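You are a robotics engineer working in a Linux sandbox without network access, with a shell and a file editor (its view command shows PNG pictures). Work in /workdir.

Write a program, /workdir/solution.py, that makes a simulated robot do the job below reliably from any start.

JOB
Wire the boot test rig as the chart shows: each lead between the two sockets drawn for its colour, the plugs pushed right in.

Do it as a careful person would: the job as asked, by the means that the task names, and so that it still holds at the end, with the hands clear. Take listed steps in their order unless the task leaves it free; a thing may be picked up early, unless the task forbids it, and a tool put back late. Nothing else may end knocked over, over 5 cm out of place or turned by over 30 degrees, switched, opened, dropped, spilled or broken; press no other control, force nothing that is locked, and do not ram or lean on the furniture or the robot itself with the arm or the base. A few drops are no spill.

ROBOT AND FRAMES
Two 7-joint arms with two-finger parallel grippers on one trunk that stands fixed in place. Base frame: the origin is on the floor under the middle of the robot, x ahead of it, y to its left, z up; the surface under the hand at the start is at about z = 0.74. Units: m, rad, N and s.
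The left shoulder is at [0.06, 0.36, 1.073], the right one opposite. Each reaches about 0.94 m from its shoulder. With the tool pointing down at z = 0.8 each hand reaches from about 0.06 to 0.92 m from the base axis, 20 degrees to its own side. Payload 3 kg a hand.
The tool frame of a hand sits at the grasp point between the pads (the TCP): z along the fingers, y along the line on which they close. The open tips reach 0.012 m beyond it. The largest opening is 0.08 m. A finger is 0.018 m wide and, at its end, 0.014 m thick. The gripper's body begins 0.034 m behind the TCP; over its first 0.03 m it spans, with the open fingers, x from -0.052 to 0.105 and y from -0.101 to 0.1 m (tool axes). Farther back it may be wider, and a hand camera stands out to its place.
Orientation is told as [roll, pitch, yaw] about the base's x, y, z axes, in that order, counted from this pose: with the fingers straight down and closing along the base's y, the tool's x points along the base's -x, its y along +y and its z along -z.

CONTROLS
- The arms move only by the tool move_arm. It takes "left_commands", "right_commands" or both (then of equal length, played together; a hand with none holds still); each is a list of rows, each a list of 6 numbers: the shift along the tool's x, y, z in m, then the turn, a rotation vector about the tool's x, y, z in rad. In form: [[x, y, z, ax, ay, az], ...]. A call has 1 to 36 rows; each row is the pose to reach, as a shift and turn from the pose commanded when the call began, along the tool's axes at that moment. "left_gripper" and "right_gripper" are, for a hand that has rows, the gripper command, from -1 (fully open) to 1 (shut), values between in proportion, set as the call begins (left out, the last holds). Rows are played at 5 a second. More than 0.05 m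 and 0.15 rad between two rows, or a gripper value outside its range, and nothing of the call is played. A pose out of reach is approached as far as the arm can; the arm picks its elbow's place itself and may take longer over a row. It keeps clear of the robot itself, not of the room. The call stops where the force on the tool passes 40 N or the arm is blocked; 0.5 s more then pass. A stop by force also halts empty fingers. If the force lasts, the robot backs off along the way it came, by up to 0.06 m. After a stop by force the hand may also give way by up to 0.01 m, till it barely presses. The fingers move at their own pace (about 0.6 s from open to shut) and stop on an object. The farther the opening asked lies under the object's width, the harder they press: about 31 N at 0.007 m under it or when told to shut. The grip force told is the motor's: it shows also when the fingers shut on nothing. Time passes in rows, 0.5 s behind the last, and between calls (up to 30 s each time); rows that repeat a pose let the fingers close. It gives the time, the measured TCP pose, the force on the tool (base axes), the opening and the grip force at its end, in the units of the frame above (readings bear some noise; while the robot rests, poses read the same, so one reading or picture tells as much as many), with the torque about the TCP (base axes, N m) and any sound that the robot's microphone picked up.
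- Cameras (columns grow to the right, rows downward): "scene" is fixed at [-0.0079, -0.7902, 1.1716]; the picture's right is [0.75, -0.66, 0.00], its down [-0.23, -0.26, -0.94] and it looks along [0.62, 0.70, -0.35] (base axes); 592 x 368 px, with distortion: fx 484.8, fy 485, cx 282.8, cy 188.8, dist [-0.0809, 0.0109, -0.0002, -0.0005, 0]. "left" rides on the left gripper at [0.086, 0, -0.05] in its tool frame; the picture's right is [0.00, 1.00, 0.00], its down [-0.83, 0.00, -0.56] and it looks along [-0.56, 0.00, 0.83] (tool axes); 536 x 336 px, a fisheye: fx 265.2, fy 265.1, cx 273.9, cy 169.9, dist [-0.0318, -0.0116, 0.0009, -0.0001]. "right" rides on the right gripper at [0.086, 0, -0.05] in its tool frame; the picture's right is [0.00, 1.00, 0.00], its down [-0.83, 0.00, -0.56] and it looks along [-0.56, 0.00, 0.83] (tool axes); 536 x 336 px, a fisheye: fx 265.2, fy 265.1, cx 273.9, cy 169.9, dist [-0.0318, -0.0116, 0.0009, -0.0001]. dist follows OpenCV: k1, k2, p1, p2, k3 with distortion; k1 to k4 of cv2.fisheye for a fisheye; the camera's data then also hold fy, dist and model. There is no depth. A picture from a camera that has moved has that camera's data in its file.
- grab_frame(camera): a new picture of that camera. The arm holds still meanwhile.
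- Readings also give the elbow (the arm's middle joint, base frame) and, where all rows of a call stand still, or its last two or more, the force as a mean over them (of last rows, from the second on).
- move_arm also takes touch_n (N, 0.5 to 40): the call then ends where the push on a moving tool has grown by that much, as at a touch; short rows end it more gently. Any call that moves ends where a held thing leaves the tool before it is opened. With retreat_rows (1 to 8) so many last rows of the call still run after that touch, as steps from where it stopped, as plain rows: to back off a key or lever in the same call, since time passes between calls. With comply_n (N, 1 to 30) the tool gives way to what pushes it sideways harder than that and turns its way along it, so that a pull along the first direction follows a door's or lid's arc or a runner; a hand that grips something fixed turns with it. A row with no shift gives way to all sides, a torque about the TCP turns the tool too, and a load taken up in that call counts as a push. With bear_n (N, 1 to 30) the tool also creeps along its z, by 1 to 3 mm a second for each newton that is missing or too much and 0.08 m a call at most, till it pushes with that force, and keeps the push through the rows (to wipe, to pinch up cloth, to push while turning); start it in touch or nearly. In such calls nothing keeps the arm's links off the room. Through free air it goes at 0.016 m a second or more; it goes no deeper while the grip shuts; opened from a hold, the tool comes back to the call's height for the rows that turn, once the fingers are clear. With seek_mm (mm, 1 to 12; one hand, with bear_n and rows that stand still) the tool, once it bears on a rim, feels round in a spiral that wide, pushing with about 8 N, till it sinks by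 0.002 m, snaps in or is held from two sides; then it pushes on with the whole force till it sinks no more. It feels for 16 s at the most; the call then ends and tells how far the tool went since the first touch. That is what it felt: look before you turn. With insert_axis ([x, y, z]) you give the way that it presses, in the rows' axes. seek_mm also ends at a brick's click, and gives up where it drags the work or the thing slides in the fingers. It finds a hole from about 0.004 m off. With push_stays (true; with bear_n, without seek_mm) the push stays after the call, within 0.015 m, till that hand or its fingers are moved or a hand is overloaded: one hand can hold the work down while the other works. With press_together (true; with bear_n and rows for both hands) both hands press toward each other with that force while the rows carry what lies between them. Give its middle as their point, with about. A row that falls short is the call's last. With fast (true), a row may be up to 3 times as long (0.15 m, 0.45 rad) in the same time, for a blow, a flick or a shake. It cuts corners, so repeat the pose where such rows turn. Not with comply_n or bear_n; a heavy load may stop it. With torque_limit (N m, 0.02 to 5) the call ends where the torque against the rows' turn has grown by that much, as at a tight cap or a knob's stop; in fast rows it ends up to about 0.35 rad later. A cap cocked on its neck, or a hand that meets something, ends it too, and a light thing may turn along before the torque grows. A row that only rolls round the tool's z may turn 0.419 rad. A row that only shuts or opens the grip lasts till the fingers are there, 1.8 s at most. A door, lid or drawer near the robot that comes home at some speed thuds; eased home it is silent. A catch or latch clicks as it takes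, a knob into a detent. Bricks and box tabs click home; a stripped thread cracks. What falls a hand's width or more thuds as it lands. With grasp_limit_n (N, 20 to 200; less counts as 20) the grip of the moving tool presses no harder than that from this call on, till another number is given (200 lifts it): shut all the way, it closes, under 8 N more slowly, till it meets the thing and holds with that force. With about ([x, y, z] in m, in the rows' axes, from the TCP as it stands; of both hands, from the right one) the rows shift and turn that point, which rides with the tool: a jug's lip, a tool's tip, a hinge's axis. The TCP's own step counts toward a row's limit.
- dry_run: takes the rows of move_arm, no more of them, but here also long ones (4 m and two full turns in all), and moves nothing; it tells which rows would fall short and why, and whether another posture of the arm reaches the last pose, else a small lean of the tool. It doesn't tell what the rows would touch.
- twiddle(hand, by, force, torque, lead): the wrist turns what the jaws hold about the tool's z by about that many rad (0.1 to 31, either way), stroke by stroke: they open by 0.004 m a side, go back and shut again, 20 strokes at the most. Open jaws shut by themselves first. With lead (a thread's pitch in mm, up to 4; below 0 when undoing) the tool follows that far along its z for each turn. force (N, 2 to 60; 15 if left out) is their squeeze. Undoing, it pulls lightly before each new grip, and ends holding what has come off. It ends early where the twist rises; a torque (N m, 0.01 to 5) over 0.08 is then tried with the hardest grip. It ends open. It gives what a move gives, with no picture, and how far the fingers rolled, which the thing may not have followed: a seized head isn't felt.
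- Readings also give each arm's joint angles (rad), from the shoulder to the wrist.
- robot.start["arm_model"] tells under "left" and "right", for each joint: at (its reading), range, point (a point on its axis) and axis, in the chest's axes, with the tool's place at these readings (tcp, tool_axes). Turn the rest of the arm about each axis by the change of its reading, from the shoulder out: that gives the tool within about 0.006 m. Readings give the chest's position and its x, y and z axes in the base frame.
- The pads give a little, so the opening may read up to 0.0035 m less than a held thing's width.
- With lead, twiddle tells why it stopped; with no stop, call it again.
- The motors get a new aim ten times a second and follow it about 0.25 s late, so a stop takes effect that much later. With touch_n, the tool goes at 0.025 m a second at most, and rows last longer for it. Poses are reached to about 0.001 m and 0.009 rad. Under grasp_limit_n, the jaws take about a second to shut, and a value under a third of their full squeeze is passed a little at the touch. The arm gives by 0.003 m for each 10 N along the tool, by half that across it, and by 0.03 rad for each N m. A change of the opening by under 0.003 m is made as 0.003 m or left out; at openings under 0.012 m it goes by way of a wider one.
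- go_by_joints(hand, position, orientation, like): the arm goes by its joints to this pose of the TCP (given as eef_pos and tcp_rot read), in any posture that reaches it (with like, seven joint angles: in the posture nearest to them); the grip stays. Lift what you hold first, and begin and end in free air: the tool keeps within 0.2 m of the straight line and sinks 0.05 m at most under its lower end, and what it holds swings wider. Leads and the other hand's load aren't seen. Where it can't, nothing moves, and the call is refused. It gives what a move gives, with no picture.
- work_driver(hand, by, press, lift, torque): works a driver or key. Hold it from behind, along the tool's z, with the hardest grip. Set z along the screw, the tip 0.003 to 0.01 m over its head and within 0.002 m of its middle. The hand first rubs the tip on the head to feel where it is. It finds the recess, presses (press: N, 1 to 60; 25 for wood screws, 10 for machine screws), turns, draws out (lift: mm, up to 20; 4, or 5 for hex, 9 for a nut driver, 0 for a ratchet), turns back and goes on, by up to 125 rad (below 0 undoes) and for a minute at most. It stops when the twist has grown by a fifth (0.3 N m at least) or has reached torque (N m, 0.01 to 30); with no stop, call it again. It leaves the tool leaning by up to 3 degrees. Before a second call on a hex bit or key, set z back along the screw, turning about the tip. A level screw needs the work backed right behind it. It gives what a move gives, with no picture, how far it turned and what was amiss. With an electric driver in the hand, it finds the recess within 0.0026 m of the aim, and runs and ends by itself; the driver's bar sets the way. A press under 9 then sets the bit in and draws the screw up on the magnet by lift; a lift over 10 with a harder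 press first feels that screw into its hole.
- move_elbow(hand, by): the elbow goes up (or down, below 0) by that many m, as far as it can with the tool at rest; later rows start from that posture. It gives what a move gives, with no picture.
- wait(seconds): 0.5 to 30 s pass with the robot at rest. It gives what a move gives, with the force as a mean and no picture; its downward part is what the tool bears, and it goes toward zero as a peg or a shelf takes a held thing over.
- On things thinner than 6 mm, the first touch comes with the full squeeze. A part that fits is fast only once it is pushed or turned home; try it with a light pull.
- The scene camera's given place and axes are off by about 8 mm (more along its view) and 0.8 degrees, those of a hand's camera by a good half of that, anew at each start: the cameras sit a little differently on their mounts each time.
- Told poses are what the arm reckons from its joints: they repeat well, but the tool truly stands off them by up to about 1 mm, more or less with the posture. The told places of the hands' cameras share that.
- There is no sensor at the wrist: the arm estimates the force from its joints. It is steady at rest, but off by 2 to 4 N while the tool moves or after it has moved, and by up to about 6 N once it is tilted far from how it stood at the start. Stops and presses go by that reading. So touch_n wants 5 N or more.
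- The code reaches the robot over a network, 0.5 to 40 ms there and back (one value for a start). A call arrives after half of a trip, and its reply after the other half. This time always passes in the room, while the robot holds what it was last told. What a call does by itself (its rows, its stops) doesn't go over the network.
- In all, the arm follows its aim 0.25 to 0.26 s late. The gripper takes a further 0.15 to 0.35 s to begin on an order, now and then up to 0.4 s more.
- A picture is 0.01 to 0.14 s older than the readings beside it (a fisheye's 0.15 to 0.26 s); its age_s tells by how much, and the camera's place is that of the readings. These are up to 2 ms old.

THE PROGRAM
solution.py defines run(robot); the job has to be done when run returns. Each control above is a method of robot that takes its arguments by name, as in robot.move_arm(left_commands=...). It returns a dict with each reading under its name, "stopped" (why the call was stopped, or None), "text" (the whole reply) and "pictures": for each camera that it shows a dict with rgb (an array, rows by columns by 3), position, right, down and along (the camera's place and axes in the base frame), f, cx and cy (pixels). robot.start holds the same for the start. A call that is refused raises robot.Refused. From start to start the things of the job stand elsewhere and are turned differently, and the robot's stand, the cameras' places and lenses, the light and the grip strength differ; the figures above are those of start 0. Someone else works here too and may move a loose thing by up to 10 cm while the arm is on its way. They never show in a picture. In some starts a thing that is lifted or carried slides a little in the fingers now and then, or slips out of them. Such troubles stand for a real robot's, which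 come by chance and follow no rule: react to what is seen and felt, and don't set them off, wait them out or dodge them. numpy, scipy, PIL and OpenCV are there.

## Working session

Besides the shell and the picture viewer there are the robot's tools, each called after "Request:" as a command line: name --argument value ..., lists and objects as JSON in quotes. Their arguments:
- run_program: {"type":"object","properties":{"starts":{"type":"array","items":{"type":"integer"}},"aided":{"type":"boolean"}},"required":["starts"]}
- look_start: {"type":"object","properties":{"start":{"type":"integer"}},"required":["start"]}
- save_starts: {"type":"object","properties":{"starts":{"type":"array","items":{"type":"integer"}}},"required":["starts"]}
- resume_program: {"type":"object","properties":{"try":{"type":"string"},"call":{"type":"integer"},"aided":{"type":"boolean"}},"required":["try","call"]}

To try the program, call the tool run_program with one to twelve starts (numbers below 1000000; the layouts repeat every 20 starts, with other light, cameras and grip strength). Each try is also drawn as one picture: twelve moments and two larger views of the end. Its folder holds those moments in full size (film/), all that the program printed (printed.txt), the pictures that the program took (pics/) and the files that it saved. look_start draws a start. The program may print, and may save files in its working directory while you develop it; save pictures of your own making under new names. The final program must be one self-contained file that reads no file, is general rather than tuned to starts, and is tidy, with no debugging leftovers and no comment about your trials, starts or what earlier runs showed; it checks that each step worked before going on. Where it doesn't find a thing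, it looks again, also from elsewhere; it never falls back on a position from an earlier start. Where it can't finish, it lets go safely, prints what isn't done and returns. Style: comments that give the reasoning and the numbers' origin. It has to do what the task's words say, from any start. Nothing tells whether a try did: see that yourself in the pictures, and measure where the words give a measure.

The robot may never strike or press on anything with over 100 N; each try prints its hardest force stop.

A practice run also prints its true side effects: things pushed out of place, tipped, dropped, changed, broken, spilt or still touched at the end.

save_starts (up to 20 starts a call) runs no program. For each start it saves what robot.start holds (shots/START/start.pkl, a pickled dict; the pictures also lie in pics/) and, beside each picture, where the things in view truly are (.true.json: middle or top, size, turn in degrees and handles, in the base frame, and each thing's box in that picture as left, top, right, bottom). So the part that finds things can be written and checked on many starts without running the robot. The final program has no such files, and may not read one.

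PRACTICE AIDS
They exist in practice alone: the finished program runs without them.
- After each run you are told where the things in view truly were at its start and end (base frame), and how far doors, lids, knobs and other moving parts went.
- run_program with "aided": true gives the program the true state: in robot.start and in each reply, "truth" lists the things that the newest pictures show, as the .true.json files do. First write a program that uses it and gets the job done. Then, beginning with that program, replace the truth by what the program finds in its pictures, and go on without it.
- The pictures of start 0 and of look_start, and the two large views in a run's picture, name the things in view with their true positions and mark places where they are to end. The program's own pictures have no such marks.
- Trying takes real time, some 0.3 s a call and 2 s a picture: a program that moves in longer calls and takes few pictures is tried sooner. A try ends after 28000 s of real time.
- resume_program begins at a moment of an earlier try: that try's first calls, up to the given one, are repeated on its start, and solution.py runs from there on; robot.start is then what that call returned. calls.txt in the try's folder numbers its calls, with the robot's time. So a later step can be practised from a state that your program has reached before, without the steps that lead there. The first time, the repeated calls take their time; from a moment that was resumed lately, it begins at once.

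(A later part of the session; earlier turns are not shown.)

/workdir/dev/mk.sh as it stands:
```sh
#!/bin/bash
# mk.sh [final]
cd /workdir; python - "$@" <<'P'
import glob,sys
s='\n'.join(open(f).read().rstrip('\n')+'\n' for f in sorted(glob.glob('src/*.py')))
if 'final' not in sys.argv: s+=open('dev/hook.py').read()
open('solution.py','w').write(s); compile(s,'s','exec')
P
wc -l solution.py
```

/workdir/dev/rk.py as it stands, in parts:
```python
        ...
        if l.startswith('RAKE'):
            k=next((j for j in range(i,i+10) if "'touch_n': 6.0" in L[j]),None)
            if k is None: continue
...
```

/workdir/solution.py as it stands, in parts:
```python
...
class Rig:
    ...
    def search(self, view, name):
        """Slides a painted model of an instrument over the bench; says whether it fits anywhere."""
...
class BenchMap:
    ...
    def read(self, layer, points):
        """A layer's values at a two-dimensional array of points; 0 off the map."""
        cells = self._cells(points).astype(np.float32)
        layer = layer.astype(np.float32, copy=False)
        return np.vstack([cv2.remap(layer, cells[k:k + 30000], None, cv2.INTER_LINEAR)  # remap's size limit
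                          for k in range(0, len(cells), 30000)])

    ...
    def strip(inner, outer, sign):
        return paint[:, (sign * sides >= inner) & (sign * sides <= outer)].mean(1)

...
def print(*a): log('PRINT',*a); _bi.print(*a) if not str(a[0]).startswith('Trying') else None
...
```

```bash
cd /workdir && f() { grep -v "follow\|plug_gap\|PIC" $1 | grep -B$3 -A$4 "$2" | sed -E "s/T\[[^]]*\]//; s/'(left|right)_gripper'/g/; s/'touch_n'/t/" | cut -c1-150; echo ------; };  f runs/035_start53/log.txt "PRINT Trying.*reach" 20 0; cat src/b_rig.py
```

```text
TOUCH_DOWN [0.439, -0.27, 0.755, 1.399, 0.436] 0.0250
  #234 516.0 r n17 {g: 0.38} p[0.4394, -0.2703, 0.8752] r[-0.0, -0.44, 1.4] F[0.5, 0.9, 1.5]  w0.0249  
  #235 521.0 r n22 {t: 10.0} p[0.4382, -0.2704, 0.7683] r[0.0, -0.44, 1.4] F[-1.0, 1.7, 2.3]  w0.0249  
  #236 524.4 r n17 {t: 6.0} p[0.4385, -0.2707, 0.7549] r[0.0, -0.44, 1.4] F[-1.4, 0.2, 2.6]  w0.0249  STOP 15 (right): touch
  #237 526.1 r n4 {g: 1.0} p[0.4382, -0.2697, 0.7549] r[0.0, -0.44, 1.4] F[-0.7, 0.3, 1.8]  w0.015  
INSERT (supply USB) white 0.0000
  #238 533.9 r n36 {t: 8.0} p[0.462, -0.2204, 0.8746] r[0.0, -0.43, 1.19] F[-1.2, 0.6, 0.8]  w0.015  
  #239 541.7 r n36 {t: 8.0} p[0.5394, -0.0594, 0.8745] r[-0.0, -0.43, 0.49] F[-0.3, 0.1, 1.9]  w0.015  
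  #240 548.6 r n32 {t: 8.0} p[0.604, 0.0756, 0.8744] r[0.0, -0.44, -0.09] F[0.4, 0.1, 1.8]  w0.015  
  #242 550.5 r n7  p[0.6332, 0.0721, 0.8216] r[0.0, -0.44, -0.09] F[-0.3, 1.6, 1.7]  w0.015  
  #244 551.9 r n9 {t: 10.0} p[0.6352, 0.0714, 0.8175] r[0.0, -0.43, -0.1] F[0.5, 1.2, 2.4]  w0.015  
LAY_DOWN [0.559, -0.159, 0.755, -0.083, 0.436]
  #245 559.6 r n36 {t: 8.0} p[0.5992, -0.0415, 0.8758] r[0.0, -0.44, -0.09] F[1.9, 1.9, 0.9]  w0.015  
  #246 565.2 r n25 {t: 8.0} p[0.5608, -0.159, 0.8757] r[0.0, -0.44, -0.08] F[1.8, 2.7, 1.3]  w0.015  
  #247 569.9 r n21 {t: 8.0} p[0.5595, -0.1597, 0.7724] r[0.0, -0.44, -0.08] F[1.0, 0.4, 2.7]  w0.015  
  #248 572.4 r n10 {t: 6.0} p[0.5599, -0.1595, 0.7593] r[-0.0, -0.44, -0.08] F[0.9, 0.3, 2.1]  w0.015  
  #249 574.3 r n4 {g: -1.0} p[0.5599, -0.1594, 0.7593] r[-0.0, -0.44, -0.09] F[1.2, 0.7, 1.5]  w0.0795  
  #250 579.6 r n24 {t: 8.0} p[0.5587, -0.1594, 0.8751] r[-0.0, -0.44, -0.09] F[1.1, 1.8, 1.3]  w0.0795  
WITHDRAW
  #251 585.3 r n26 {t: 8.0, g: -1.0} p[0.519, -0.1597, 0.99] r[0.01, -0.44, -0.1] F[1.7, 0.9, -0.4]  w0.0795  
PRINT Trying again: the right hand stopped: out of reach
------

# ----------------------------------------------------------------------------
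# Pictures, and where the instruments stand.
# ----------------------------------------------------------------------------

class View:
    """A picture of a hand camera. mount is that camera's shift and turn from its told pose."""

    def __init__(self, picture, mount, opening):
        self.lens = picture
        self.rgb = picture["rgb"].astype(np.float32)
        self.mount = mount
        self.told_place = np.array(picture["position"], float)
        self.told_axes = np.array([picture[k] for k in ("right", "down", "along")], float)
        self.opening = opening
        self.mask = self.mask_for = None

    def place(self):
        return self.told_place + self.mount[:3] @ self.told_axes

    def local(self, points, mount):
        told = (points - self.told_place) @ self.told_axes.T
        return (told - mount[:3]) @ Rotation.from_rotvec(mount[3:]).as_matrix()

    def pixels(self, points, mount=None):
        """The cv2.fisheye model."""
        local = self.local(points, self.mount if mount is None else mount)
        radius = np.hypot(local[..., 0], local[..., 1]) + 1e-12
        angle = np.arctan2(radius, local[..., 2])
        bent = angle * np.polyval([*self.lens["dist"][3::-1], 1.0], angle ** 2)
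        focal = np.array([self.lens["f"], self.lens["fy"]])
        return local[..., :2] * (bent / radius)[..., None] * focal + [self.lens["cx"], self.lens["cy"]]

    def colours(self, grid):
        """The picture resampled at a two-dimensional grid of points."""
        return cv2.remap(self.rgb, self.pixels(grid).astype(np.float32), None, cv2.INTER_LINEAR)

    def print_at(self, grid, cell):
        """Dark on light detail up to 4 mm thick, rid of shadows; 0 where the grid is out of sight."""
        shade = cv2.GaussianBlur(np.log(self.colours(grid).min(2) + 8.0), (0, 0), 0.7)
        return np.tanh(4 * (shade - cv2.GaussianBlur(shade, (0, 0), 0.004 / cell))) * self.sees(grid)

    def sees(self, points):
        """Which of a two-dimensional grid of points are in the picture, and not behind the gripper."""
        clear = cv2.remap(self.clear_part(), self.pixels(points).astype(np.float32), None, cv2.INTER_NEAREST)
        local = self.local(points, self.mount)
        return (clear > 0) & (local[..., 1] < 0.75 * local[..., 2])  # the gripper's body begins at 0.9

    def clear_part(self):
        """The picture's lit circle, whose radius is half its width, less the fingers."""
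        if self.mask_for != tuple(self.mount):
            self.mask_for = tuple(self.mount)
            mask = np.zeros(self.rgb.shape[:2], np.uint8)
            cv2.circle(mask, (int(self.lens["cx"]), int(self.lens["cy"])), int(0.49 * mask.shape[1]), 1, -1)
            for finger in finger_points(self.opening):
                pixels = self.pixels(self.told_place + (finger - CAMERA) @ CAMERA_AXES.T @ self.told_axes)
                cv2.fillConvexPoly(mask, cv2.convexHull(pixels.astype(np.int32)), 0)
            self.mask = cv2.erode(mask, disc(5), borderValue=0)
        return self.mask


def mark_outside(mark, right, up):
    """The distance outside a mark's outline (below zero inside), from its middle's offsets."""
    if mark.round:
        return np.hypot(right, up) - mark.width / 2
    return np.maximum(abs(right) - mark.width / 2, abs(up) - mark.height / 2)


def peak_offset(before, peak, after):
    """Where the parabola through three samples has its top."""
    return (before - after) / (2 * (before - 2 * peak + after) - 1e-9)


def panel_points(pose, level, right, up, out=0.0):
    """Points on or before a panel; pose is its middle's x and y and the heading into it."""
    right, up, out = np.broadcast_arrays(right, up, out)
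    return np.stack([-out, -right, up], -1) @ turned(pose[2]).T + [pose[0], pose[1], level]


# The print of a panel, in cells of two sizes.
Face = namedtuple("Face", "clearness coarse fine")
COARSE, FINE = 0.002, 0.001


def face_grid(name, pose, level, cell, spare=0.0):
    """Points that cover a panel, and so much beside it."""
    case = CASES[name]
    half = int(case.width / 2 / cell) + int(round(spare / cell))
    return panel_points(pose, level, *np.meshgrid(np.arange(-half, half + 1) * cell, np.arange(0.004, case.height, cell)))


class Rig:
    """The three instruments, and which sockets hold a plug."""

    def __init__(self):
        self.poses = {}
        self.levels = {}  # the bench's height as last seen at each one: the arm's error changes with its posture
        self.faces = {}
        self.filled = set()

    def point(self, name, right, up, out=0.0):
        return panel_points(self.poses[name], self.levels.get(name, TABLE_Z), right, up, out)

    def mouth(self, socket):
        """A socket's middle and the heading into it."""
        name, label = socket
        return self.point(name, CASES[name].marks[label].right, SOCKET_HEIGHT), self.poses[name][2]

    def midway(self, colour):
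        """The point between a lead's two sockets."""
        return np.mean([self.mouth(socket)[0] for socket in CHART[colour]], axis=0)

    def front(self):
        """The middle of the row on the bench, and its mean heading."""
        x, y, yaw = np.mean(list(self.poses.values()), axis=0)
        return np.array([x, y, TABLE_Z]), yaw

    def nearest_heading(self, point):
        return min(self.poses.values(), key=lambda pose: np.linalg.norm(pose[:2] - point[:2]))[2]

    def search(self, view, name):
        """Slides a painted model of an instrument over the bench; says whether it fits anywhere."""
        case, cell, pad = CASES[name], 0.003, 50
        # Rows of samples across the panel, and one across the lid 4 cm behind it.
        levels = [(up, 0.0) for up in (0.026, SOCKET_HEIGHT, 0.046, 0.063, 0.073) if up < case.height - 0.004]
        levels.append((case.height, -0.04))
        rights = np.arange(-case.width / 2 + 0.005, case.width / 2 - 0.004, 0.005)
        model = np.tile(LIGHT, (len(levels), len(rights), 1))
        for row, (up, _) in zip(model, levels):
            for mark in case.marks.values():
                inside = ramp(mark_outside(mark, rights - mark.right, up - mark.up), 0.003, -0.003)
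                row += inside[:, None] * (np.array(mark.paint) - LIGHT)
        model[-1] = case.paint
        model -= model.mean()
        model = (model / np.linalg.norm(model)).astype(np.float32)

        camera = view.place()
        xs = camera[0] + np.arange(0.08 - pad * cell, 0.50 + pad * cell, cell)
        ys = camera[1] + np.arange(-0.45 - pad * cell, 0.45 + pad * cell, cell)
        plane = np.stack(np.meshgrid(xs, ys, [TABLE_Z], indexing="ij"), -1)[:, :, 0]
        layers = [view.colours(plane + up * UP) for up, _ in levels]
        sums = [np.dstack([layer.sum(2), (layer ** 2).sum(2)]) for layer in layers]
        rows, columns = len(xs) - 2 * pad, len(ys) - 2 * pad
        best, pose = 0.0, None
        for yaw in np.radians(np.arange(-36, 37, 4)):
            match = np.zeros((rows, columns), np.float32)
            moments = np.zeros((rows, columns, 2), np.float32)
            for layer, total, paints, (_, out) in zip(layers, sums, model, levels):
                shifts = np.rint(panel_points((0, 0, yaw), 0, rights, 0, out) / cell).astype(int) + pad
                for (i, j, _), paint in zip(shifts, paints):
                    match += cv2.transform(layer[i:i + rows, j:j + columns], paint[None])
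                    moments += total[i:i + rows, j:j + columns]
            spread = moments[..., 1] - moments[..., 0] ** 2 / model.size
            score = match / np.sqrt(spread + 25 * model.size)  # 5 grey levels of grain
            i, j = np.unravel_index(score.argmax(), score.shape)
            if score[i, j] > best:
                best, pose = score[i, j], np.array([xs[i + pad], ys[j + pad], yaw])
        if best > 0.7:
            self.poses[name] = pose
        return best > 0.7

    def sight_mark(self, view, name, mark, reach):
        """The pixel of a mark's middle, looked for within reach of its expected place, or None."""
        cell = 0.0005
        middle = self.point(name, mark.right, mark.up)
        ray = middle - view.place()
        distance = np.linalg.norm(ray)
        # Too small or too foreshortened marks are not measured.
        if distance > 0.5 or ray @ heading(self.poses[name][2]) < 0.35 * distance:
            return None
        spare = int(reach / cell)
        half = [int((size / 2 + 0.0025) / cell) + spare for size in (mark.width, mark.height)]
        right, up = np.meshgrid(*[np.arange(-n, n + 1) * cell for n in half])
        grid = self.point(name, mark.right + right, mark.up + up)
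        if not view.sees(grid[spare:-spare:4, spare:-spare:4]).all():
            return None
        # Every mark is dark in at least one colour channel, the panel in none.
        template = ramp(mark_outside(mark, right, up), -0.0006, 0.0006)[spare:-spare, spare:-spare]
        score = cv2.matchTemplate(view.colours(grid).min(2), template, cv2.TM_CCOEFF_NORMED)
        i, j = np.unravel_index(score.argmax(), score.shape)
        if score[i, j] < 0.75 or min(i, j) == 0 or max(i, j) == 2 * spare:
            return None
        right = (j - spare + peak_offset(*score[i, j - 1:j + 2])) * cell
        up = (i - spare + peak_offset(*score[i - 1:i + 2, j])) * cell
        return view.pixels(self.point(name, mark.right + right, mark.up + up))

    def sight_panel(self, view, name, reach):
        """Rows of (right, up, pixel column, pixel row) for the marks in sight."""
        sighted = [(mark, self.sight_mark(view, name, mark, reach)) for mark in CASES[name].marks.values()]
        return np.array([(m.right, m.up, *pixel) for m, pixel in sighted if pixel is not None]).reshape(-1, 4)

    def calibrate(self, views, mount):
        """Fits one camera's mount and the instruments' poses to pictures from many sides.

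        The told mount is some 5 mm off, more than a socket forgives. Returns the median miss in px.
        """
        names = list(self.poses)
        for reach in (0.014, 0.006, 0.003):
            seen = [(view, k, self.sight_panel(view, name, reach)) for view in views for k, name in enumerate(names)]
            seen = [entry for entry in seen if len(entry[2])]
            if sum(len(marks) for _, _, marks in seen) < 12:
                return np.inf
            start = np.r_[mount, np.ravel([self.poses[name] for name in names])]
            expected = np.r_[np.zeros(6), start[6:]]
            spread = np.r_[[0.005] * 3, [0.01] * 3, [0.02, 0.02, 0.1] * len(names)]

            def misses(x):
                pixels = [view.pixels(panel_points(x[6 + 3 * k:], TABLE_Z, marks[:, 0], marks[:, 1]), x[:6]) - marks[:, 2:]
                          for view, k, marks in seen]
                return np.r_[np.concatenate(pixels).ravel(), 0.5 * (x - expected) / spread]

            fit = least_squares(misses, start, loss="cauchy", f_scale=3.0 if reach > 0.01 else 0.7, x_scale=spread)
            mount[:] = fit.x[:6]
            self.poses.update(zip(names, fit.x[6:].reshape(-1, 3)))
        return np.median(abs(fit.fun[:-len(start)]))

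    def learn_faces(self, views):
        """Keeps the clearest picture of each panel: its print stays in view when plugs hide the sockets."""
        for name, pose in self.poses.items():
            grid = face_grid(name, pose, TABLE_Z, 0.01)
            for view in views:
                area = cv2.contourArea(cv2.convexHull(view.pixels(grid).reshape(-1, 2).astype(np.float32)))
                clearness = area * view.sees(grid).mean() ** 4
                if name not in self.faces or clearness > self.faces[name].clearness:
                    self.faces[name] = Face(clearness, *[view.print_at(face_grid(name, pose, TABLE_Z, cell), cell)
                                                         for cell in (COARSE, FINE)])

    def follow(self, view, name, sliding=False):
        """Updates the pose of an instrument, which slides under a push or may be moved; says whether it was seen.

        In plain view a match gives 0.6 to 0.95, and a wrong place up to 0.35. While
        it is being pushed, the hand hides most of the panel, but it can't have gone far.
        """
        searches = [(0.012, (-4, 0, 4), 0.28)] if sliding else [(0.03, (-5, 0, 5), 0.45), (0.12, range(-25, 26, 5), 0.45)]
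        for reach, turns, least in searches:
            starts = (self.poses[name], self._slide_face(view, name, reach, turns))
            likeness, pose, level = max((self._fit_face(view, name, start) for start in starts), key=lambda fit: fit[0])
            if likeness > least:
                self.poses[name], self.levels[name] = pose, level
                return True
        return False

    def _slide_face(self, view, name, reach, turns):
        """The pose within reach at which the panel's print fits best."""
        x, y, yaw = best_pose = self.poses[name]
        best = 0.0
        for way in yaw + np.radians(turns):
            for ahead in np.arange(-reach, reach + COARSE, 1.5 * COARSE):
                pose = np.r_[[x, y] + ahead * heading(way)[:2], way]
                strip = view.print_at(face_grid(name, pose, TABLE_Z, COARSE, reach), COARSE)
                score = cv2.matchTemplate(strip, self.faces[name].coarse, cv2.TM_CCORR)[0]
                if score.max() > best:
                    right = (score.argmax() - len(score) // 2) * COARSE
                    best, best_pose = score.max(), np.r_[panel_points(pose, 0, right, 0)[:2], way]
        return best_pose

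    def _fit_face(self, view, name, pose):
        """Refines a pose and the level under it; returns the correlation too."""
        face = self.faces[name].fine
        # The last step is along the line of sight, where only the print's size changes.
        sight = panel_points(pose, TABLE_Z, 0.0, SOCKET_HEIGHT) - view.place()
        steps = np.diag([0.001, 0.001, 0.02, 0.0])
        steps[3, [0, 1, 3]] = 0.004 * sight / np.linalg.norm(sight)
        start = np.r_[pose, TABLE_Z]

        def unlikeness(change):
            *place, level = start + change @ steps
            seen = view.print_at(face_grid(name, place, level, FINE), FINE)
            likeness = (seen * face).sum() / (np.linalg.norm(seen) * np.linalg.norm(face[seen != 0]) + 1e-9)
            return 0.003 * ((level - TABLE_Z) / 0.002) ** 2 - likeness * min(1.0, 3 * (seen != 0).mean())

        fit = minimize(unlikeness, np.zeros(4), method="Nelder-Mead",
                       options={"initial_simplex": np.vstack([np.zeros(4), np.eye(4)]), "xatol": 0.03, "fatol": 1e-3})
        found = start + fit.x @ steps
        return -fit.fun, found[:3], found[3]

    def blocks(self):
        """Boxes (instrument, right from, to, out from, to, height) round cases, knobs and fitted plugs."""
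        for name, case in CASES.items():
            yield name, -case.width / 2, case.width / 2, -CASE_DEPTH, 0.0, case.height
            if case.knob:
                yield name, case.knob[0] - 0.008, case.knob[0] + 0.008, 0.0, 0.013, case.knob[1] + 0.008
        for name, label in self.filled:
            right = CASES[name].marks[label].right
            yield name, right - 0.007, right + 0.007, 0.0, 0.038, SOCKET_HEIGHT + 0.005

    def clearance(self, points):
        """The least distance of these points from the blocks."""
        least = np.inf
        for name, right0, right1, out0, out1, height in self.blocks():
            ahead, left, up = ((points - self.point(name, 0.0, 0.0)) @ turned(self.poses[name][2])).T
            gaps = np.maximum([np.maximum(right0 + left, -left - right1),
                               np.maximum(out0 + ahead, -ahead - out1), up - height], 0.0)
            least = min(least, np.sqrt((gaps ** 2).sum(0).min()))
        return least

    def hand_clearance(self, pose, opening):
        return self.clearance(pose[:3] + np.vstack([HAND_POINTS, *finger_points(opening)]) @ tool_axes(*pose[3:]).T)


def box_skin(x0, x1, half_y, z0, z1):
    points = lattice((x0, x1), (-half_y, half_y), (z0, z1), step=0.01)
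    return points[np.isclose(points, [x0, -half_y, z1]).any(1) | np.isclose(points, [x1, half_y, z1]).any(1)]


HAND_POINTS = np.vstack([box_skin(*box) for box in HAND_BOXES])
```

```bash
cd /workdir && cat src/c_map.py
```

```text
# ----------------------------------------------------------------------------
# The leads on the bench.
# ----------------------------------------------------------------------------

# middle: of the body, on the bench; yaw: where the pin points; cable: points along it, from the body on.
Plug = namedtuple("Plug", "colour middle yaw score cable")
TRACE_STEP = 0.005


def outline_weights(shape):
    """Points (ahead, left) round a plug's middle, weighted for its colour (+) or against it (-)."""
    front, side = shape.length / 2, shape.width / 2
    # The USB shell may shine as white as its body; a pin is too thin to matter.
    beyond = shape.pin + 0.001 if shape is USB else 0.0008
    patches = (((-front + 0.0008, front - 0.0008), (0.001, side - 0.0008), 0.75),
               ((-front - SLEEVE, -front - 0.001), (0.0008, 0.0016), 0.15),
               ((-front - SLEEVE - 0.008, -front - SLEEVE), (0.0005, 0.0005), 0.10),
               ((-front, front), (side + 0.001, side + 0.003), -0.35),
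               ((-front - 0.007, -front - 0.0008), (0.0046, side + 0.001), -0.30),
               ((front + beyond, front + beyond + 0.006), (0.001, side), -0.35))
    points, weights = [], []
    for ahead, left, weight in patches:
        half = lattice(ahead, left, step=0.002)
        points += [half, half * [1, -1]]
        weights += [weight / (2 * len(half))] * (2 * len(half))
    return np.vstack(points), np.array(weights, np.float32)


def placed(points, poses):
    """Points (ahead, left) set down at each pose (x, y, yaw): poses by points by 2."""
    poses = np.atleast_2d(poses)[:, None]
    c, s = np.cos(poses[..., 2]), np.sin(poses[..., 2])
    return np.stack([poses[..., 0] + c * points[:, 0] - s * points[:, 1],
                     poses[..., 1] + s * points[:, 0] + c * points[:, 1]], -1)


def without_specks(mask):
    """A mask rid of grain and dirt."""
    _, labels, stats, _ = cv2.connectedComponentsWithStats(mask.astype(np.uint8))
    return ((labels > 0) & (stats[labels, cv2.CC_STAT_AREA] > 20)).astype(np.uint8)


def distinct(plugs):
    """The likely ones of these plugs that don't overlap a better one, the surest first."""
    kept = []
    for plug in sorted(plugs, key=lambda plug: -plug.score):
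        offsets = [abs((plug.middle - other.middle) @ turned(other.yaw)) for other in kept]
        if plug.score > 0.62 and all(ahead > 0.026 or left > 0.010 for ahead, left, _ in offsets):
            kept.append(plug)
    return kept


class BenchMap:
    """A picture laid flat on the bench, 1 mm a cell, and how surely each cell shows each lead."""

    CELL = 0.001

    def __init__(self, view, rig, middle, half_x, half_y):
        self.rig, self.camera = rig, view.place()
        self.corner = middle[:2] - [half_x, half_y]
        xs, ys = (np.arange(0, 2 * half, self.CELL) + start for half, start in zip((half_x, half_y), self.corner))
        self.level = TABLE_Z + 0.005  # the plugs' axes are 4 and 6 mm high
        grid = np.stack(np.meshgrid(xs, ys, [self.level], indexing="ij"), -1)[:, :, 0]
        self.seen = view.sees(grid) & ~self._hidden(grid.shape[:2])
        rgb = cv2.GaussianBlur(view.colours(grid), (0, 0), 0.6) + 1.0

        # The strip before the panels is surely bench: its grey takes out the colour cast.
        front, yaw = rig.front()
        out = (front - grid) @ heading(yaw)
        strip = self.seen & (out > 0.02) & (out < 0.25)
        if strip.sum() < 1000:
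            raise Setback("too little of the bench is in view")
        rgb /= np.median(rgb[strip], axis=0)
        red, green, blue = np.moveaxis(rgb, 2, 0)
        light = rgb.mean(2)
        tint = (rgb.max(2) - rgb.min(2)) / (light + 0.15)
        grey = self.seen & (tint < 0.2) & (light > 0.55)
        self.bench = self._bench(grey) & self.seen

        # Shadows and vignetting: compare each cell with the bare bench round it.
        bare = grey & self.bench
        for blur in (25, 10):
            weight = bare.astype(np.float32)
            around = ((cv2.GaussianBlur(light * weight, (0, 0), blur) + 1e-3)
                      / (cv2.GaussianBlur(weight, (0, 0), blur) + 1e-3))
            bare = grey & self.bench & (abs(light / around - 1) < 0.17)
        contrast = light / around

        # The limits lie midway between each lead and its nearest rival: the wooden
        # rim (18 mm wide) for red and yellow, shadows for black, the bench for white.
        self.open_top = self.seen & (out > -0.005) & (cv2.dilate(self.bench.astype(np.uint8), disc(15)) > 0)
        redness, yellowness = (red - green) / (red + green), (green - blue) / (green + blue)
        yellowness += 0.1 * (cv2.erode(self.bench.astype(np.uint8), disc(3)) > 0)  # no wood there
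        self.paint = {
            "red": ramp(redness, 0.24, 0.42) * self.seen,
            "yellow": ramp(yellowness, 0.29, 0.50) * ramp(redness, 0.34, 0.24) * ramp(red / around, 0.6, 0.9) * self.seen,
            "black": ramp(contrast, 0.68, 0.47) * ramp(tint, 0.35, 0.22) * self.seen,
            "white": ramp(contrast, 1.10, 1.26) * ramp(tint, 0.40, 0.25) * self.seen,
        }
        # A thin cable blurs into the bench, but on the bench any tint gives it away.
        self.tinted = (cv2.erode(self.bench.astype(np.uint8), disc(3)) > 0) & (tint > 0.33)
        self.dark = (green / around < 0.72).astype(np.uint8)  # in green, red and black have 0.4, yellow has 1.0
        self.gleam = np.minimum(contrast, rgb.min(2) / around + 0.1).astype(np.float32) * self.seen

    def _cells(self, points):
        return ((points[..., :2] - self.corner) / self.CELL)[..., ::-1]

    def _flat(self, points):
        """Where points over the bench show on the map."""
        drop = np.maximum(self.camera[2] - points[..., 2:], 0.01)
        return self.camera + (points - self.camera) * (self.camera[2] - self.level) / drop

    def _hidden(self, shape):
        """Where the instruments and their plugs cover the bench, with 3 mm to spare."""
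        mask = np.zeros(shape, np.uint8)
        for name, right0, right1, out0, out1, height in self.rig.blocks():
            low = SOCKET_HEIGHT - 0.007 if out1 > 0 else 0.0
            corners = self.rig.point(name, *np.meshgrid([right0, right1], [low, height], [out0, out1])).reshape(-1, 3)
            cv2.fillConvexPoly(mask, cv2.convexHull(np.rint(self._cells(self._flat(corners))).astype(np.int32)), 1)
        return cv2.dilate(mask, disc(3)) > 0

    @staticmethod
    def _bench(grey):
        """The convex hull of the largest grey area, once the cables across it are bridged."""
        solid = cv2.morphologyEx(grey.astype(np.uint8), cv2.MORPH_OPEN, disc(4))
        solid = cv2.morphologyEx(solid, cv2.MORPH_CLOSE, disc(7))
        outlines, _ = cv2.findContours(solid, cv2.RETR_EXTERNAL, cv2.CHAIN_APPROX_SIMPLE)
        if not outlines:
            raise Setback("the bench is not in view")
        return cv2.fillConvexPoly(np.zeros_like(solid), cv2.convexHull(max(outlines, key=cv2.contourArea)), 1) > 0

    def read(self, layer, points):
        """A layer's values at a two-dimensional array of points; 0 off the map."""
        cells = self._cells(points).astype(np.float32)
        layer = layer.astype(np.float32, copy=False)
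        return np.vstack([cv2.remap(layer, cells[k:k + 30000], None, cv2.INTER_LINEAR)  # remap's size limit
                          for k in range(0, len(cells), 30000)])

    def plugs(self, colour):
        """The loose plugs of a colour, the surest first."""
        # Bridges what hides a plug's colour: the sheen on its back, or a cable across it.
        crossing = cv2.dilate(sum(paint for other, paint in self.paint.items() if other != colour), disc(1))
        narrow, wide = (cv2.morphologyEx(self.paint[colour], cv2.MORPH_CLOSE, disc(size)) for size in (2, 5))
        paint = np.maximum(narrow if colour == "black" else self.paint[colour], np.minimum(wide, crossing))
        points, weights = outline_weights(SHAPES[colour])

        def scores(poses):
            return self.read(paint, placed(points, poses)) @ weights

        # Only a plug's body, not a 4 mm cable, fills a 7 mm square.
        thick = ((cv2.blur(paint, (7, 7)) > 0.75) & self.open_top).astype(np.uint8)
        count, labels = cv2.connectedComponents(cv2.dilate(thick, disc(3)))
        yaws = np.radians(np.arange(0, 360, 10))
        found = []
        for label in range(1, count):
            spots = np.argwhere(labels[::3, ::3] == label) * 3 * self.CELL + self.corner
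            if not 12 < len(spots) < 1500:
                continue
            poses = np.c_[np.repeat(spots, len(yaws), axis=0), np.tile(yaws, len(spots))]
            rough = scores(poses)
            for _ in range(2):  # a lead's two plugs may lie side by side
                if rough.max() < 0.35:
                    break
                first = poses[rough.argmax()]
                both_ways = [self._settle(colour, scores, first + [0, 0, turn]) for turn in (0, np.pi)]
                found.append(max(both_ways, key=lambda plug: plug.score))
                rough[np.linalg.norm(poses[:, :2] - first[:2], axis=1) < 0.010] = 0
        return distinct(found)

    def _settle(self, colour, scores, pose):
        """Refines a pose; a cable that leaves the rear end tells the plug's direction."""
        scale = np.array([0.002, 0.002, 0.1])
        fit = minimize(lambda x: -scores(pose + x * scale)[0], np.zeros(3), method="Nelder-Mead",
                       options={"initial_simplex": np.vstack([np.zeros(3), np.eye(3)]), "xatol": 0.03})
        x, y, yaw = pose + fit.x * scale
        middle = np.array([x, y, TABLE_Z])
        stiff = np.arange(0, SHAPES[colour].length / 2 + SLEEVE, TRACE_STEP)
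        cable = self._trace(colour, [middle - back * heading(yaw) for back in stiff], yaw + np.pi, 0.25)
        bonus = 0.15 * np.clip((len(cable) - 7) / 4, 0, 1)  # a pin ends after 7 points at most
        if SHAPES[colour] is BANANA:
            bonus += self._pin(middle, yaw)
        return Plug(colour, middle, wrapped(yaw), bonus - fit.fun, cable)

    def _pin(self, middle, yaw):
        """From -0.1 to 0.1, by how brightly a line of metal stands out before a banana plug's body."""
        ahead, left = np.meshgrid(BANANA.length / 2 + np.arange(0.003, 0.013, 0.001), np.arange(-4, 5) * 0.001)
        lines = self.read(self.gleam, placed(np.c_[ahead.ravel(), left.ravel()], (*middle[:2], yaw))).reshape(ahead.shape)
        excess = lines[2:7].max(0) - np.maximum(lines[0], lines[-1])
        return 0.2 * ramp(np.median(excess), 0.03, 0.2) - 0.1

    def _trace(self, colour, path, way, length):
        """Goes on from the end of a path along the cable, also under a crossing one."""
        probe = np.c_[np.arange(0.003, 0.016, 0.001), np.zeros(13)]
        bends = np.radians(np.arange(-30, 31, 3))
        sure = len(path)
        while len(path) < min(length / TRACE_STEP, sure + 4):
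            poses = np.c_[np.tile(path[-1][:2], (len(bends), 1)), way + bends]
            support = self.read(self.paint[colour], placed(probe, poses)).mean(1) - 0.15 * abs(bends)
            way += bends[support.argmax()]
            path.append(path[-1] + TRACE_STEP * heading(way))
            if self.read(self.paint[colour], path[-1][None, None])[0, 0] > 0.3:
                sure = len(path)
        return np.array(path[:sure])

    def _strands(self, colour):
        """The cells of a lead on the bench."""
        return without_specks((self.paint[colour] > 0.4) & self.open_top)

    def _points(self, mask):
        cells = np.argwhere(mask)
        return np.c_[cells * self.CELL + self.corner, np.full(len(cells), TABLE_Z)]

    def contacts(self, one, other):
        """The points at which two leads touch or cross."""
        return self._points(self._strands(one) & cv2.dilate(self._strands(other), disc(8)))

    def lies_on(self, light, dark):
        """Whether the light lead cuts the dark one in two anywhere. Hues run together at a crossing; brightness doesn't."""
        count, labels = cv2.connectedComponents(without_specks(self.dark & cv2.dilate(self._strands(dark), disc(12))))
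        pieces_near = sum(cv2.dilate((labels == label).astype(np.uint8), disc(5)) for label in range(1, count))
        return without_specks(cv2.dilate(self._strands(light), disc(5)) & (pieces_near > 1)).any()

    def cable_ends(self, colour):
        """The longest run of a cable on the bench, from each end that may be loose, in the guise of plugs."""
        runs, ways = [], np.radians(np.arange(0, 180, 10))
        probe = lattice((-0.01, 0.01), (0, 0), step=self.CELL)
        for point in self._points(self._strands(colour) & (self.paint[colour] > 0.7))[::60]:
            poses = np.c_[np.tile(point[:2], (len(ways), 1)), ways]
            way = ways[self.read(self.paint[colour], placed(probe, poses)).sum(1).argmax()]
            ahead, back = (self._trace(colour, [point], way + turn, 0.6) for turn in (0, np.pi))
            run = np.vstack([ahead[::-1], back[1:]])
            runs.append(run[self.read(self.open_top, run[None])[0] > 0.5])
        run = max(runs, key=len, default=[])
        ends = [Plug(colour, cable[0], np.arctan2(*(cable[0] - cable[3])[1::-1]), 0.0, cable)
                for cable in (run, run[::-1]) if len(run) > 12]
        for mouth, yaw in map(self.rig.mouth, self.rig.filled.intersection(CHART[colour])):
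            sleeve = self._flat(mouth - 0.045 * heading(yaw))
            ends = sorted(ends, key=lambda end: np.linalg.norm(end.middle - sleeve))[1:]
        return ends

    def is_crossed(self, plug):
        """Whether another lead lies across a plug. It then shows on both flanks too, which a sheen doesn't."""
        shape = SHAPES[plug.colour]
        ahead = np.arange(-shape.length / 2, shape.length / 2, self.CELL)
        lines = np.vstack([placed(np.c_[ahead, np.full_like(ahead, left)], (*plug.middle[:2], plug.yaw))
                           for left in (-shape.width / 2, 0.0, shape.width / 2)])
        return any(self.read(paint, lines).max(1).min() > 0.5 for colour, paint in self.paint.items() if colour != plug.colour)

    def last_underpass(self, plug, farthest):
        """How far from a plug its cable last runs under another lead, or None: there, that lead's colour replaces its own."""
        along = np.arange(SHAPES[plug.colour].length / 2, farthest, self.CELL)
        points = np.array([np.interp(along, np.arange(len(plug.cable)) * TRACE_STEP, axis) for axis in plug.cable.T]).T[None]
        others = np.max([self.read(paint, points)[0] for colour, paint in self.paint.items() if colour != plug.colour], axis=0)
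        hidden = (others > 0.4) & (self.read(cv2.dilate(self.paint[plug.colour], disc(1)), points)[0] < 0.3)
        return along[hidden].max() if hidden.any() else None

    def _cover(self, plug, points):
        """The cells of a plug and of so many points of its cable, with 3 mm for blur and shadows."""
        shape = SHAPES[plug.colour]
        mask = np.zeros(self.seen.shape, np.uint8)
        front, side = shape.length / 2 + 0.003, shape.width / 2 + 0.003
        body = placed(np.array([(-front, -side), (-front, side), (front, side), (front, -side)]),
                      (*plug.middle[:2], plug.yaw))
        cv2.fillConvexPoly(mask, np.rint(self._cells(body[0])).astype(np.int32), 1)
        tip = plug.middle + heading(plug.yaw) * (shape.length / 2 + shape.pin)
        for line, width in ((plug.cable[:points], 0.012), ([plug.middle, tip], 2 * side if shape is USB else 0.01)):
            cv2.polylines(mask, [np.rint(self._cells(np.array(line))).astype(np.int32)], False, 1, int(width / self.CELL))
        return mask > 0

    def _others(self, plug, points):
        """The cells of anything but so many points of this plug and its cable."""
        taken = (self.tinted | (sum(self.paint.values()) > 0.6)) & self.open_top
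        if points:
            taken &= ~self._cover(plug, points)
            beside = self.open_top & ~self._cover(plug, 1)  # a plug's sheen and shadow pass for white and black
            for colour in self.paint.keys() - {plug.colour}:
                taken |= (self.paint[colour] > 0.7) & (beside | (colour in ("red", "yellow")))
        return without_specks(taken)

    def free_room(self, plug=None, points=0):
        """Each cell's distance from those."""
        return cv2.distanceTransform(1 - self._others(plug, points), cv2.DIST_L2, 5) * self.CELL

    def other_plugs(self, plug):
        """The cells of things beside this plug that are thicker than a cable."""
        thick = sum(cv2.morphologyEx((paint > 0.5).astype(np.uint8), cv2.MORPH_OPEN, disc(4)) for paint in self.paint.values())
        return (thick > 0) & self.open_top & ~self._cover(plug, 1)


def plug_gap(view, rig, socket, colour):
    """How far a plug stands out of its socket, by its body's rear shoulder; None if none is there."""
    shape, (name, label) = SHAPES[colour], socket
    cell = 0.0005
    outs = np.arange(0.008, shape.length + shape.pin + 0.012, cell)
    sides = np.arange(-0.015, 0.0151, cell)
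    out, side = np.meshgrid(outs, sides, indexing="ij")
    rgb = view.colours(rig.point(name, CASES[name].marks[label].right + side, SOCKET_HEIGHT, out))
    bench = np.median(view.colours(rig.point(name, side * 5, 0.0, out + 0.03)), axis=(0, 1))
    red, green, blue = np.moveaxis((rgb + 1.0) / bench, 2, 0)
    paint = {"red": 2 * (red - green) / (red + green), "yellow": 2 * (green - blue) / (green + blue),
             "black": -np.log(np.maximum(red, blue)), "white": np.log(np.minimum(red, blue))}[colour]

    def strip(inner, outer, sign):
        return paint[:, (sign * sides >= inner) & (sign * sides <= outer)].mean(1)

    # Beside the sleeve, the body's colour ends in a step; the rest of the body stands out from its flanks.
    window = int(0.004 / cell)
    step = np.r_[-np.ones(window), 0, np.ones(window)] / window
    steps = sum(np.convolve(strip(0.0038, shape.width / 2 - 0.0005, sign), step, "valid") for sign in (-1, 1)) / 2
    flanks = np.minimum(*[strip(shape.width / 2 + 0.003, 0.015, sign) for sign in (-1, 1)])
    core = paint[:, abs(sides) < shape.width / 2 - 0.001].mean(1)
    first = int((shape.length - 0.005 - outs[window]) / cell)
    k = first + steps[first:].argmax()
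    if steps[k] < 0.1 or np.median((core - flanks)[k + window - int(0.012 / cell):k + window]) < 0.18:
        return None
    return outs[k + window] - shape.length
```

```bash
cd /workdir && dev/mk.sh final && cat > dev/lint.py <<'EOF'
import ast,re,collections
s=open('/workdir/solution.py').read(); t=ast.parse(s)
words=collections.Counter(re.findall(r'[A-Za-z_]\w*',ast.unparse(t)))
used=collections.Counter([n.id for n in ast.walk(t) if isinstance(n,ast.Name) and isinstance(n.ctx,ast.Load)]+[n.attr for n in ast.walk(t) if isinstance(n,ast.Attribute) and isinstance(n.ctx,ast.Load)])
for n in ast.walk(t):
    if isinstance(n,(ast.FunctionDef,ast.ClassDef)) and not used[n.name] and n.name not in('run','__init__'): print('unused def',n.name)
    if isinstance(n,ast.Attribute) and isinstance(n.ctx,ast.Store) and not used[n.attr]: print('unused attr',n.attr)
    if isinstance(n,(ast.Import,ast.ImportFrom)):
        for a in n.names:
            if not used[a.asname or a.name]: print('unused import',a.name)
    if isinstance(n,ast.FunctionDef):
        ld={m.id for m in ast.walk(n) if isinstance(m,ast.Name) and isinstance(m.ctx,ast.Load)}
        for v in {m.id for m in ast.walk(n) if isinstance(m,ast.Name) and isinstance(m.ctx,ast.Store)}|{a.arg for a in n.args.args}:
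            if v not in ld and v not in('_','self'): print('unused local',n.name,v)
for n in t.body:
    if isinstance(n,ast.Assign):
        for m in ast.walk(n.targets[0]):
            if isinstance(m,ast.Name) and not used[m.id]: print('unused const',m.id)
for i,l in enumerate(s.split('\n'),1):
    if len(l)>120: print('long',i,len(l),l.strip()[:60])
    if re.search(r'(#|""").*\b(trial|starts? \d|runs? showed|earlier run|layout|tuned|debug)',l): print('word',i,l)
EOF
python dev/lint.py
```

```text
1697 solution.py
unused local search row
long 240 122 return panel_points(pose, level, *np.meshgrid(np.arange(-hal
long 359 123 pixels = [view.pixels(panel_points(x[6 + 3 * k:], TABLE_Z, m
long 385 122 searches = [(0.012, (-4, 0, 4), 0.28)] if sliding else [(0.0
long 555 122 "yellow": ramp(yellowness, 0.29, 0.50) * ramp(redness, 0.34,
long 646 122 lines = self.read(self.gleam, placed(np.c_[ahead.ravel(), le
long 677 124 """Whether the light lead cuts the dark one in two anywhere.
long 706 127 return any(self.read(paint, lines).max(1).min() > 0.5 for co
long 709 126 """How far from a plug its cable last runs under another lea
long 711 125 points = np.array([np.interp(along, np.arange(len(plug.cable
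long 712 127 others = np.max([self.read(paint, points)[0] for colour, pai
long 726 122 cv2.polylines(mask, [np.rint(self._cells(np.array(line))).as
long 745 127 thick = sum(cv2.morphologyEx((paint > 0.5).astype(np.uint8),
long 833 121 count = 1 + int(max(np.linalg.norm(way[:3]) / step, (np.lina
long 836 126 track.append((pose[:3], tool_axes(*pose[3:]) @ Rotation.from
long 1039 127 if bench.read(bench.free_room(plug, k + 10), ground).min() >
long 1061 134 rest = trailing_place(overview, plug, pose, behind) if behin
long 1247 129 yield Sighting(overview, bench, near[0], self.sockets_for(ne
long 1266 123 """How far the plug stands out of this socket, or None. A ca
long 1268 128 for back, left in ((0.12, 0.05), (0.12, -0.05), (0.08, 0.03)
long 1453 124 """Returns an instrument that has slid far. A plug that was 
long 1498 122 return -shape.pin - np.median([depth for depth in depths.val
long 1696 121 missing = [f"{colour} into {' '.join(socket)}" for colour in
```

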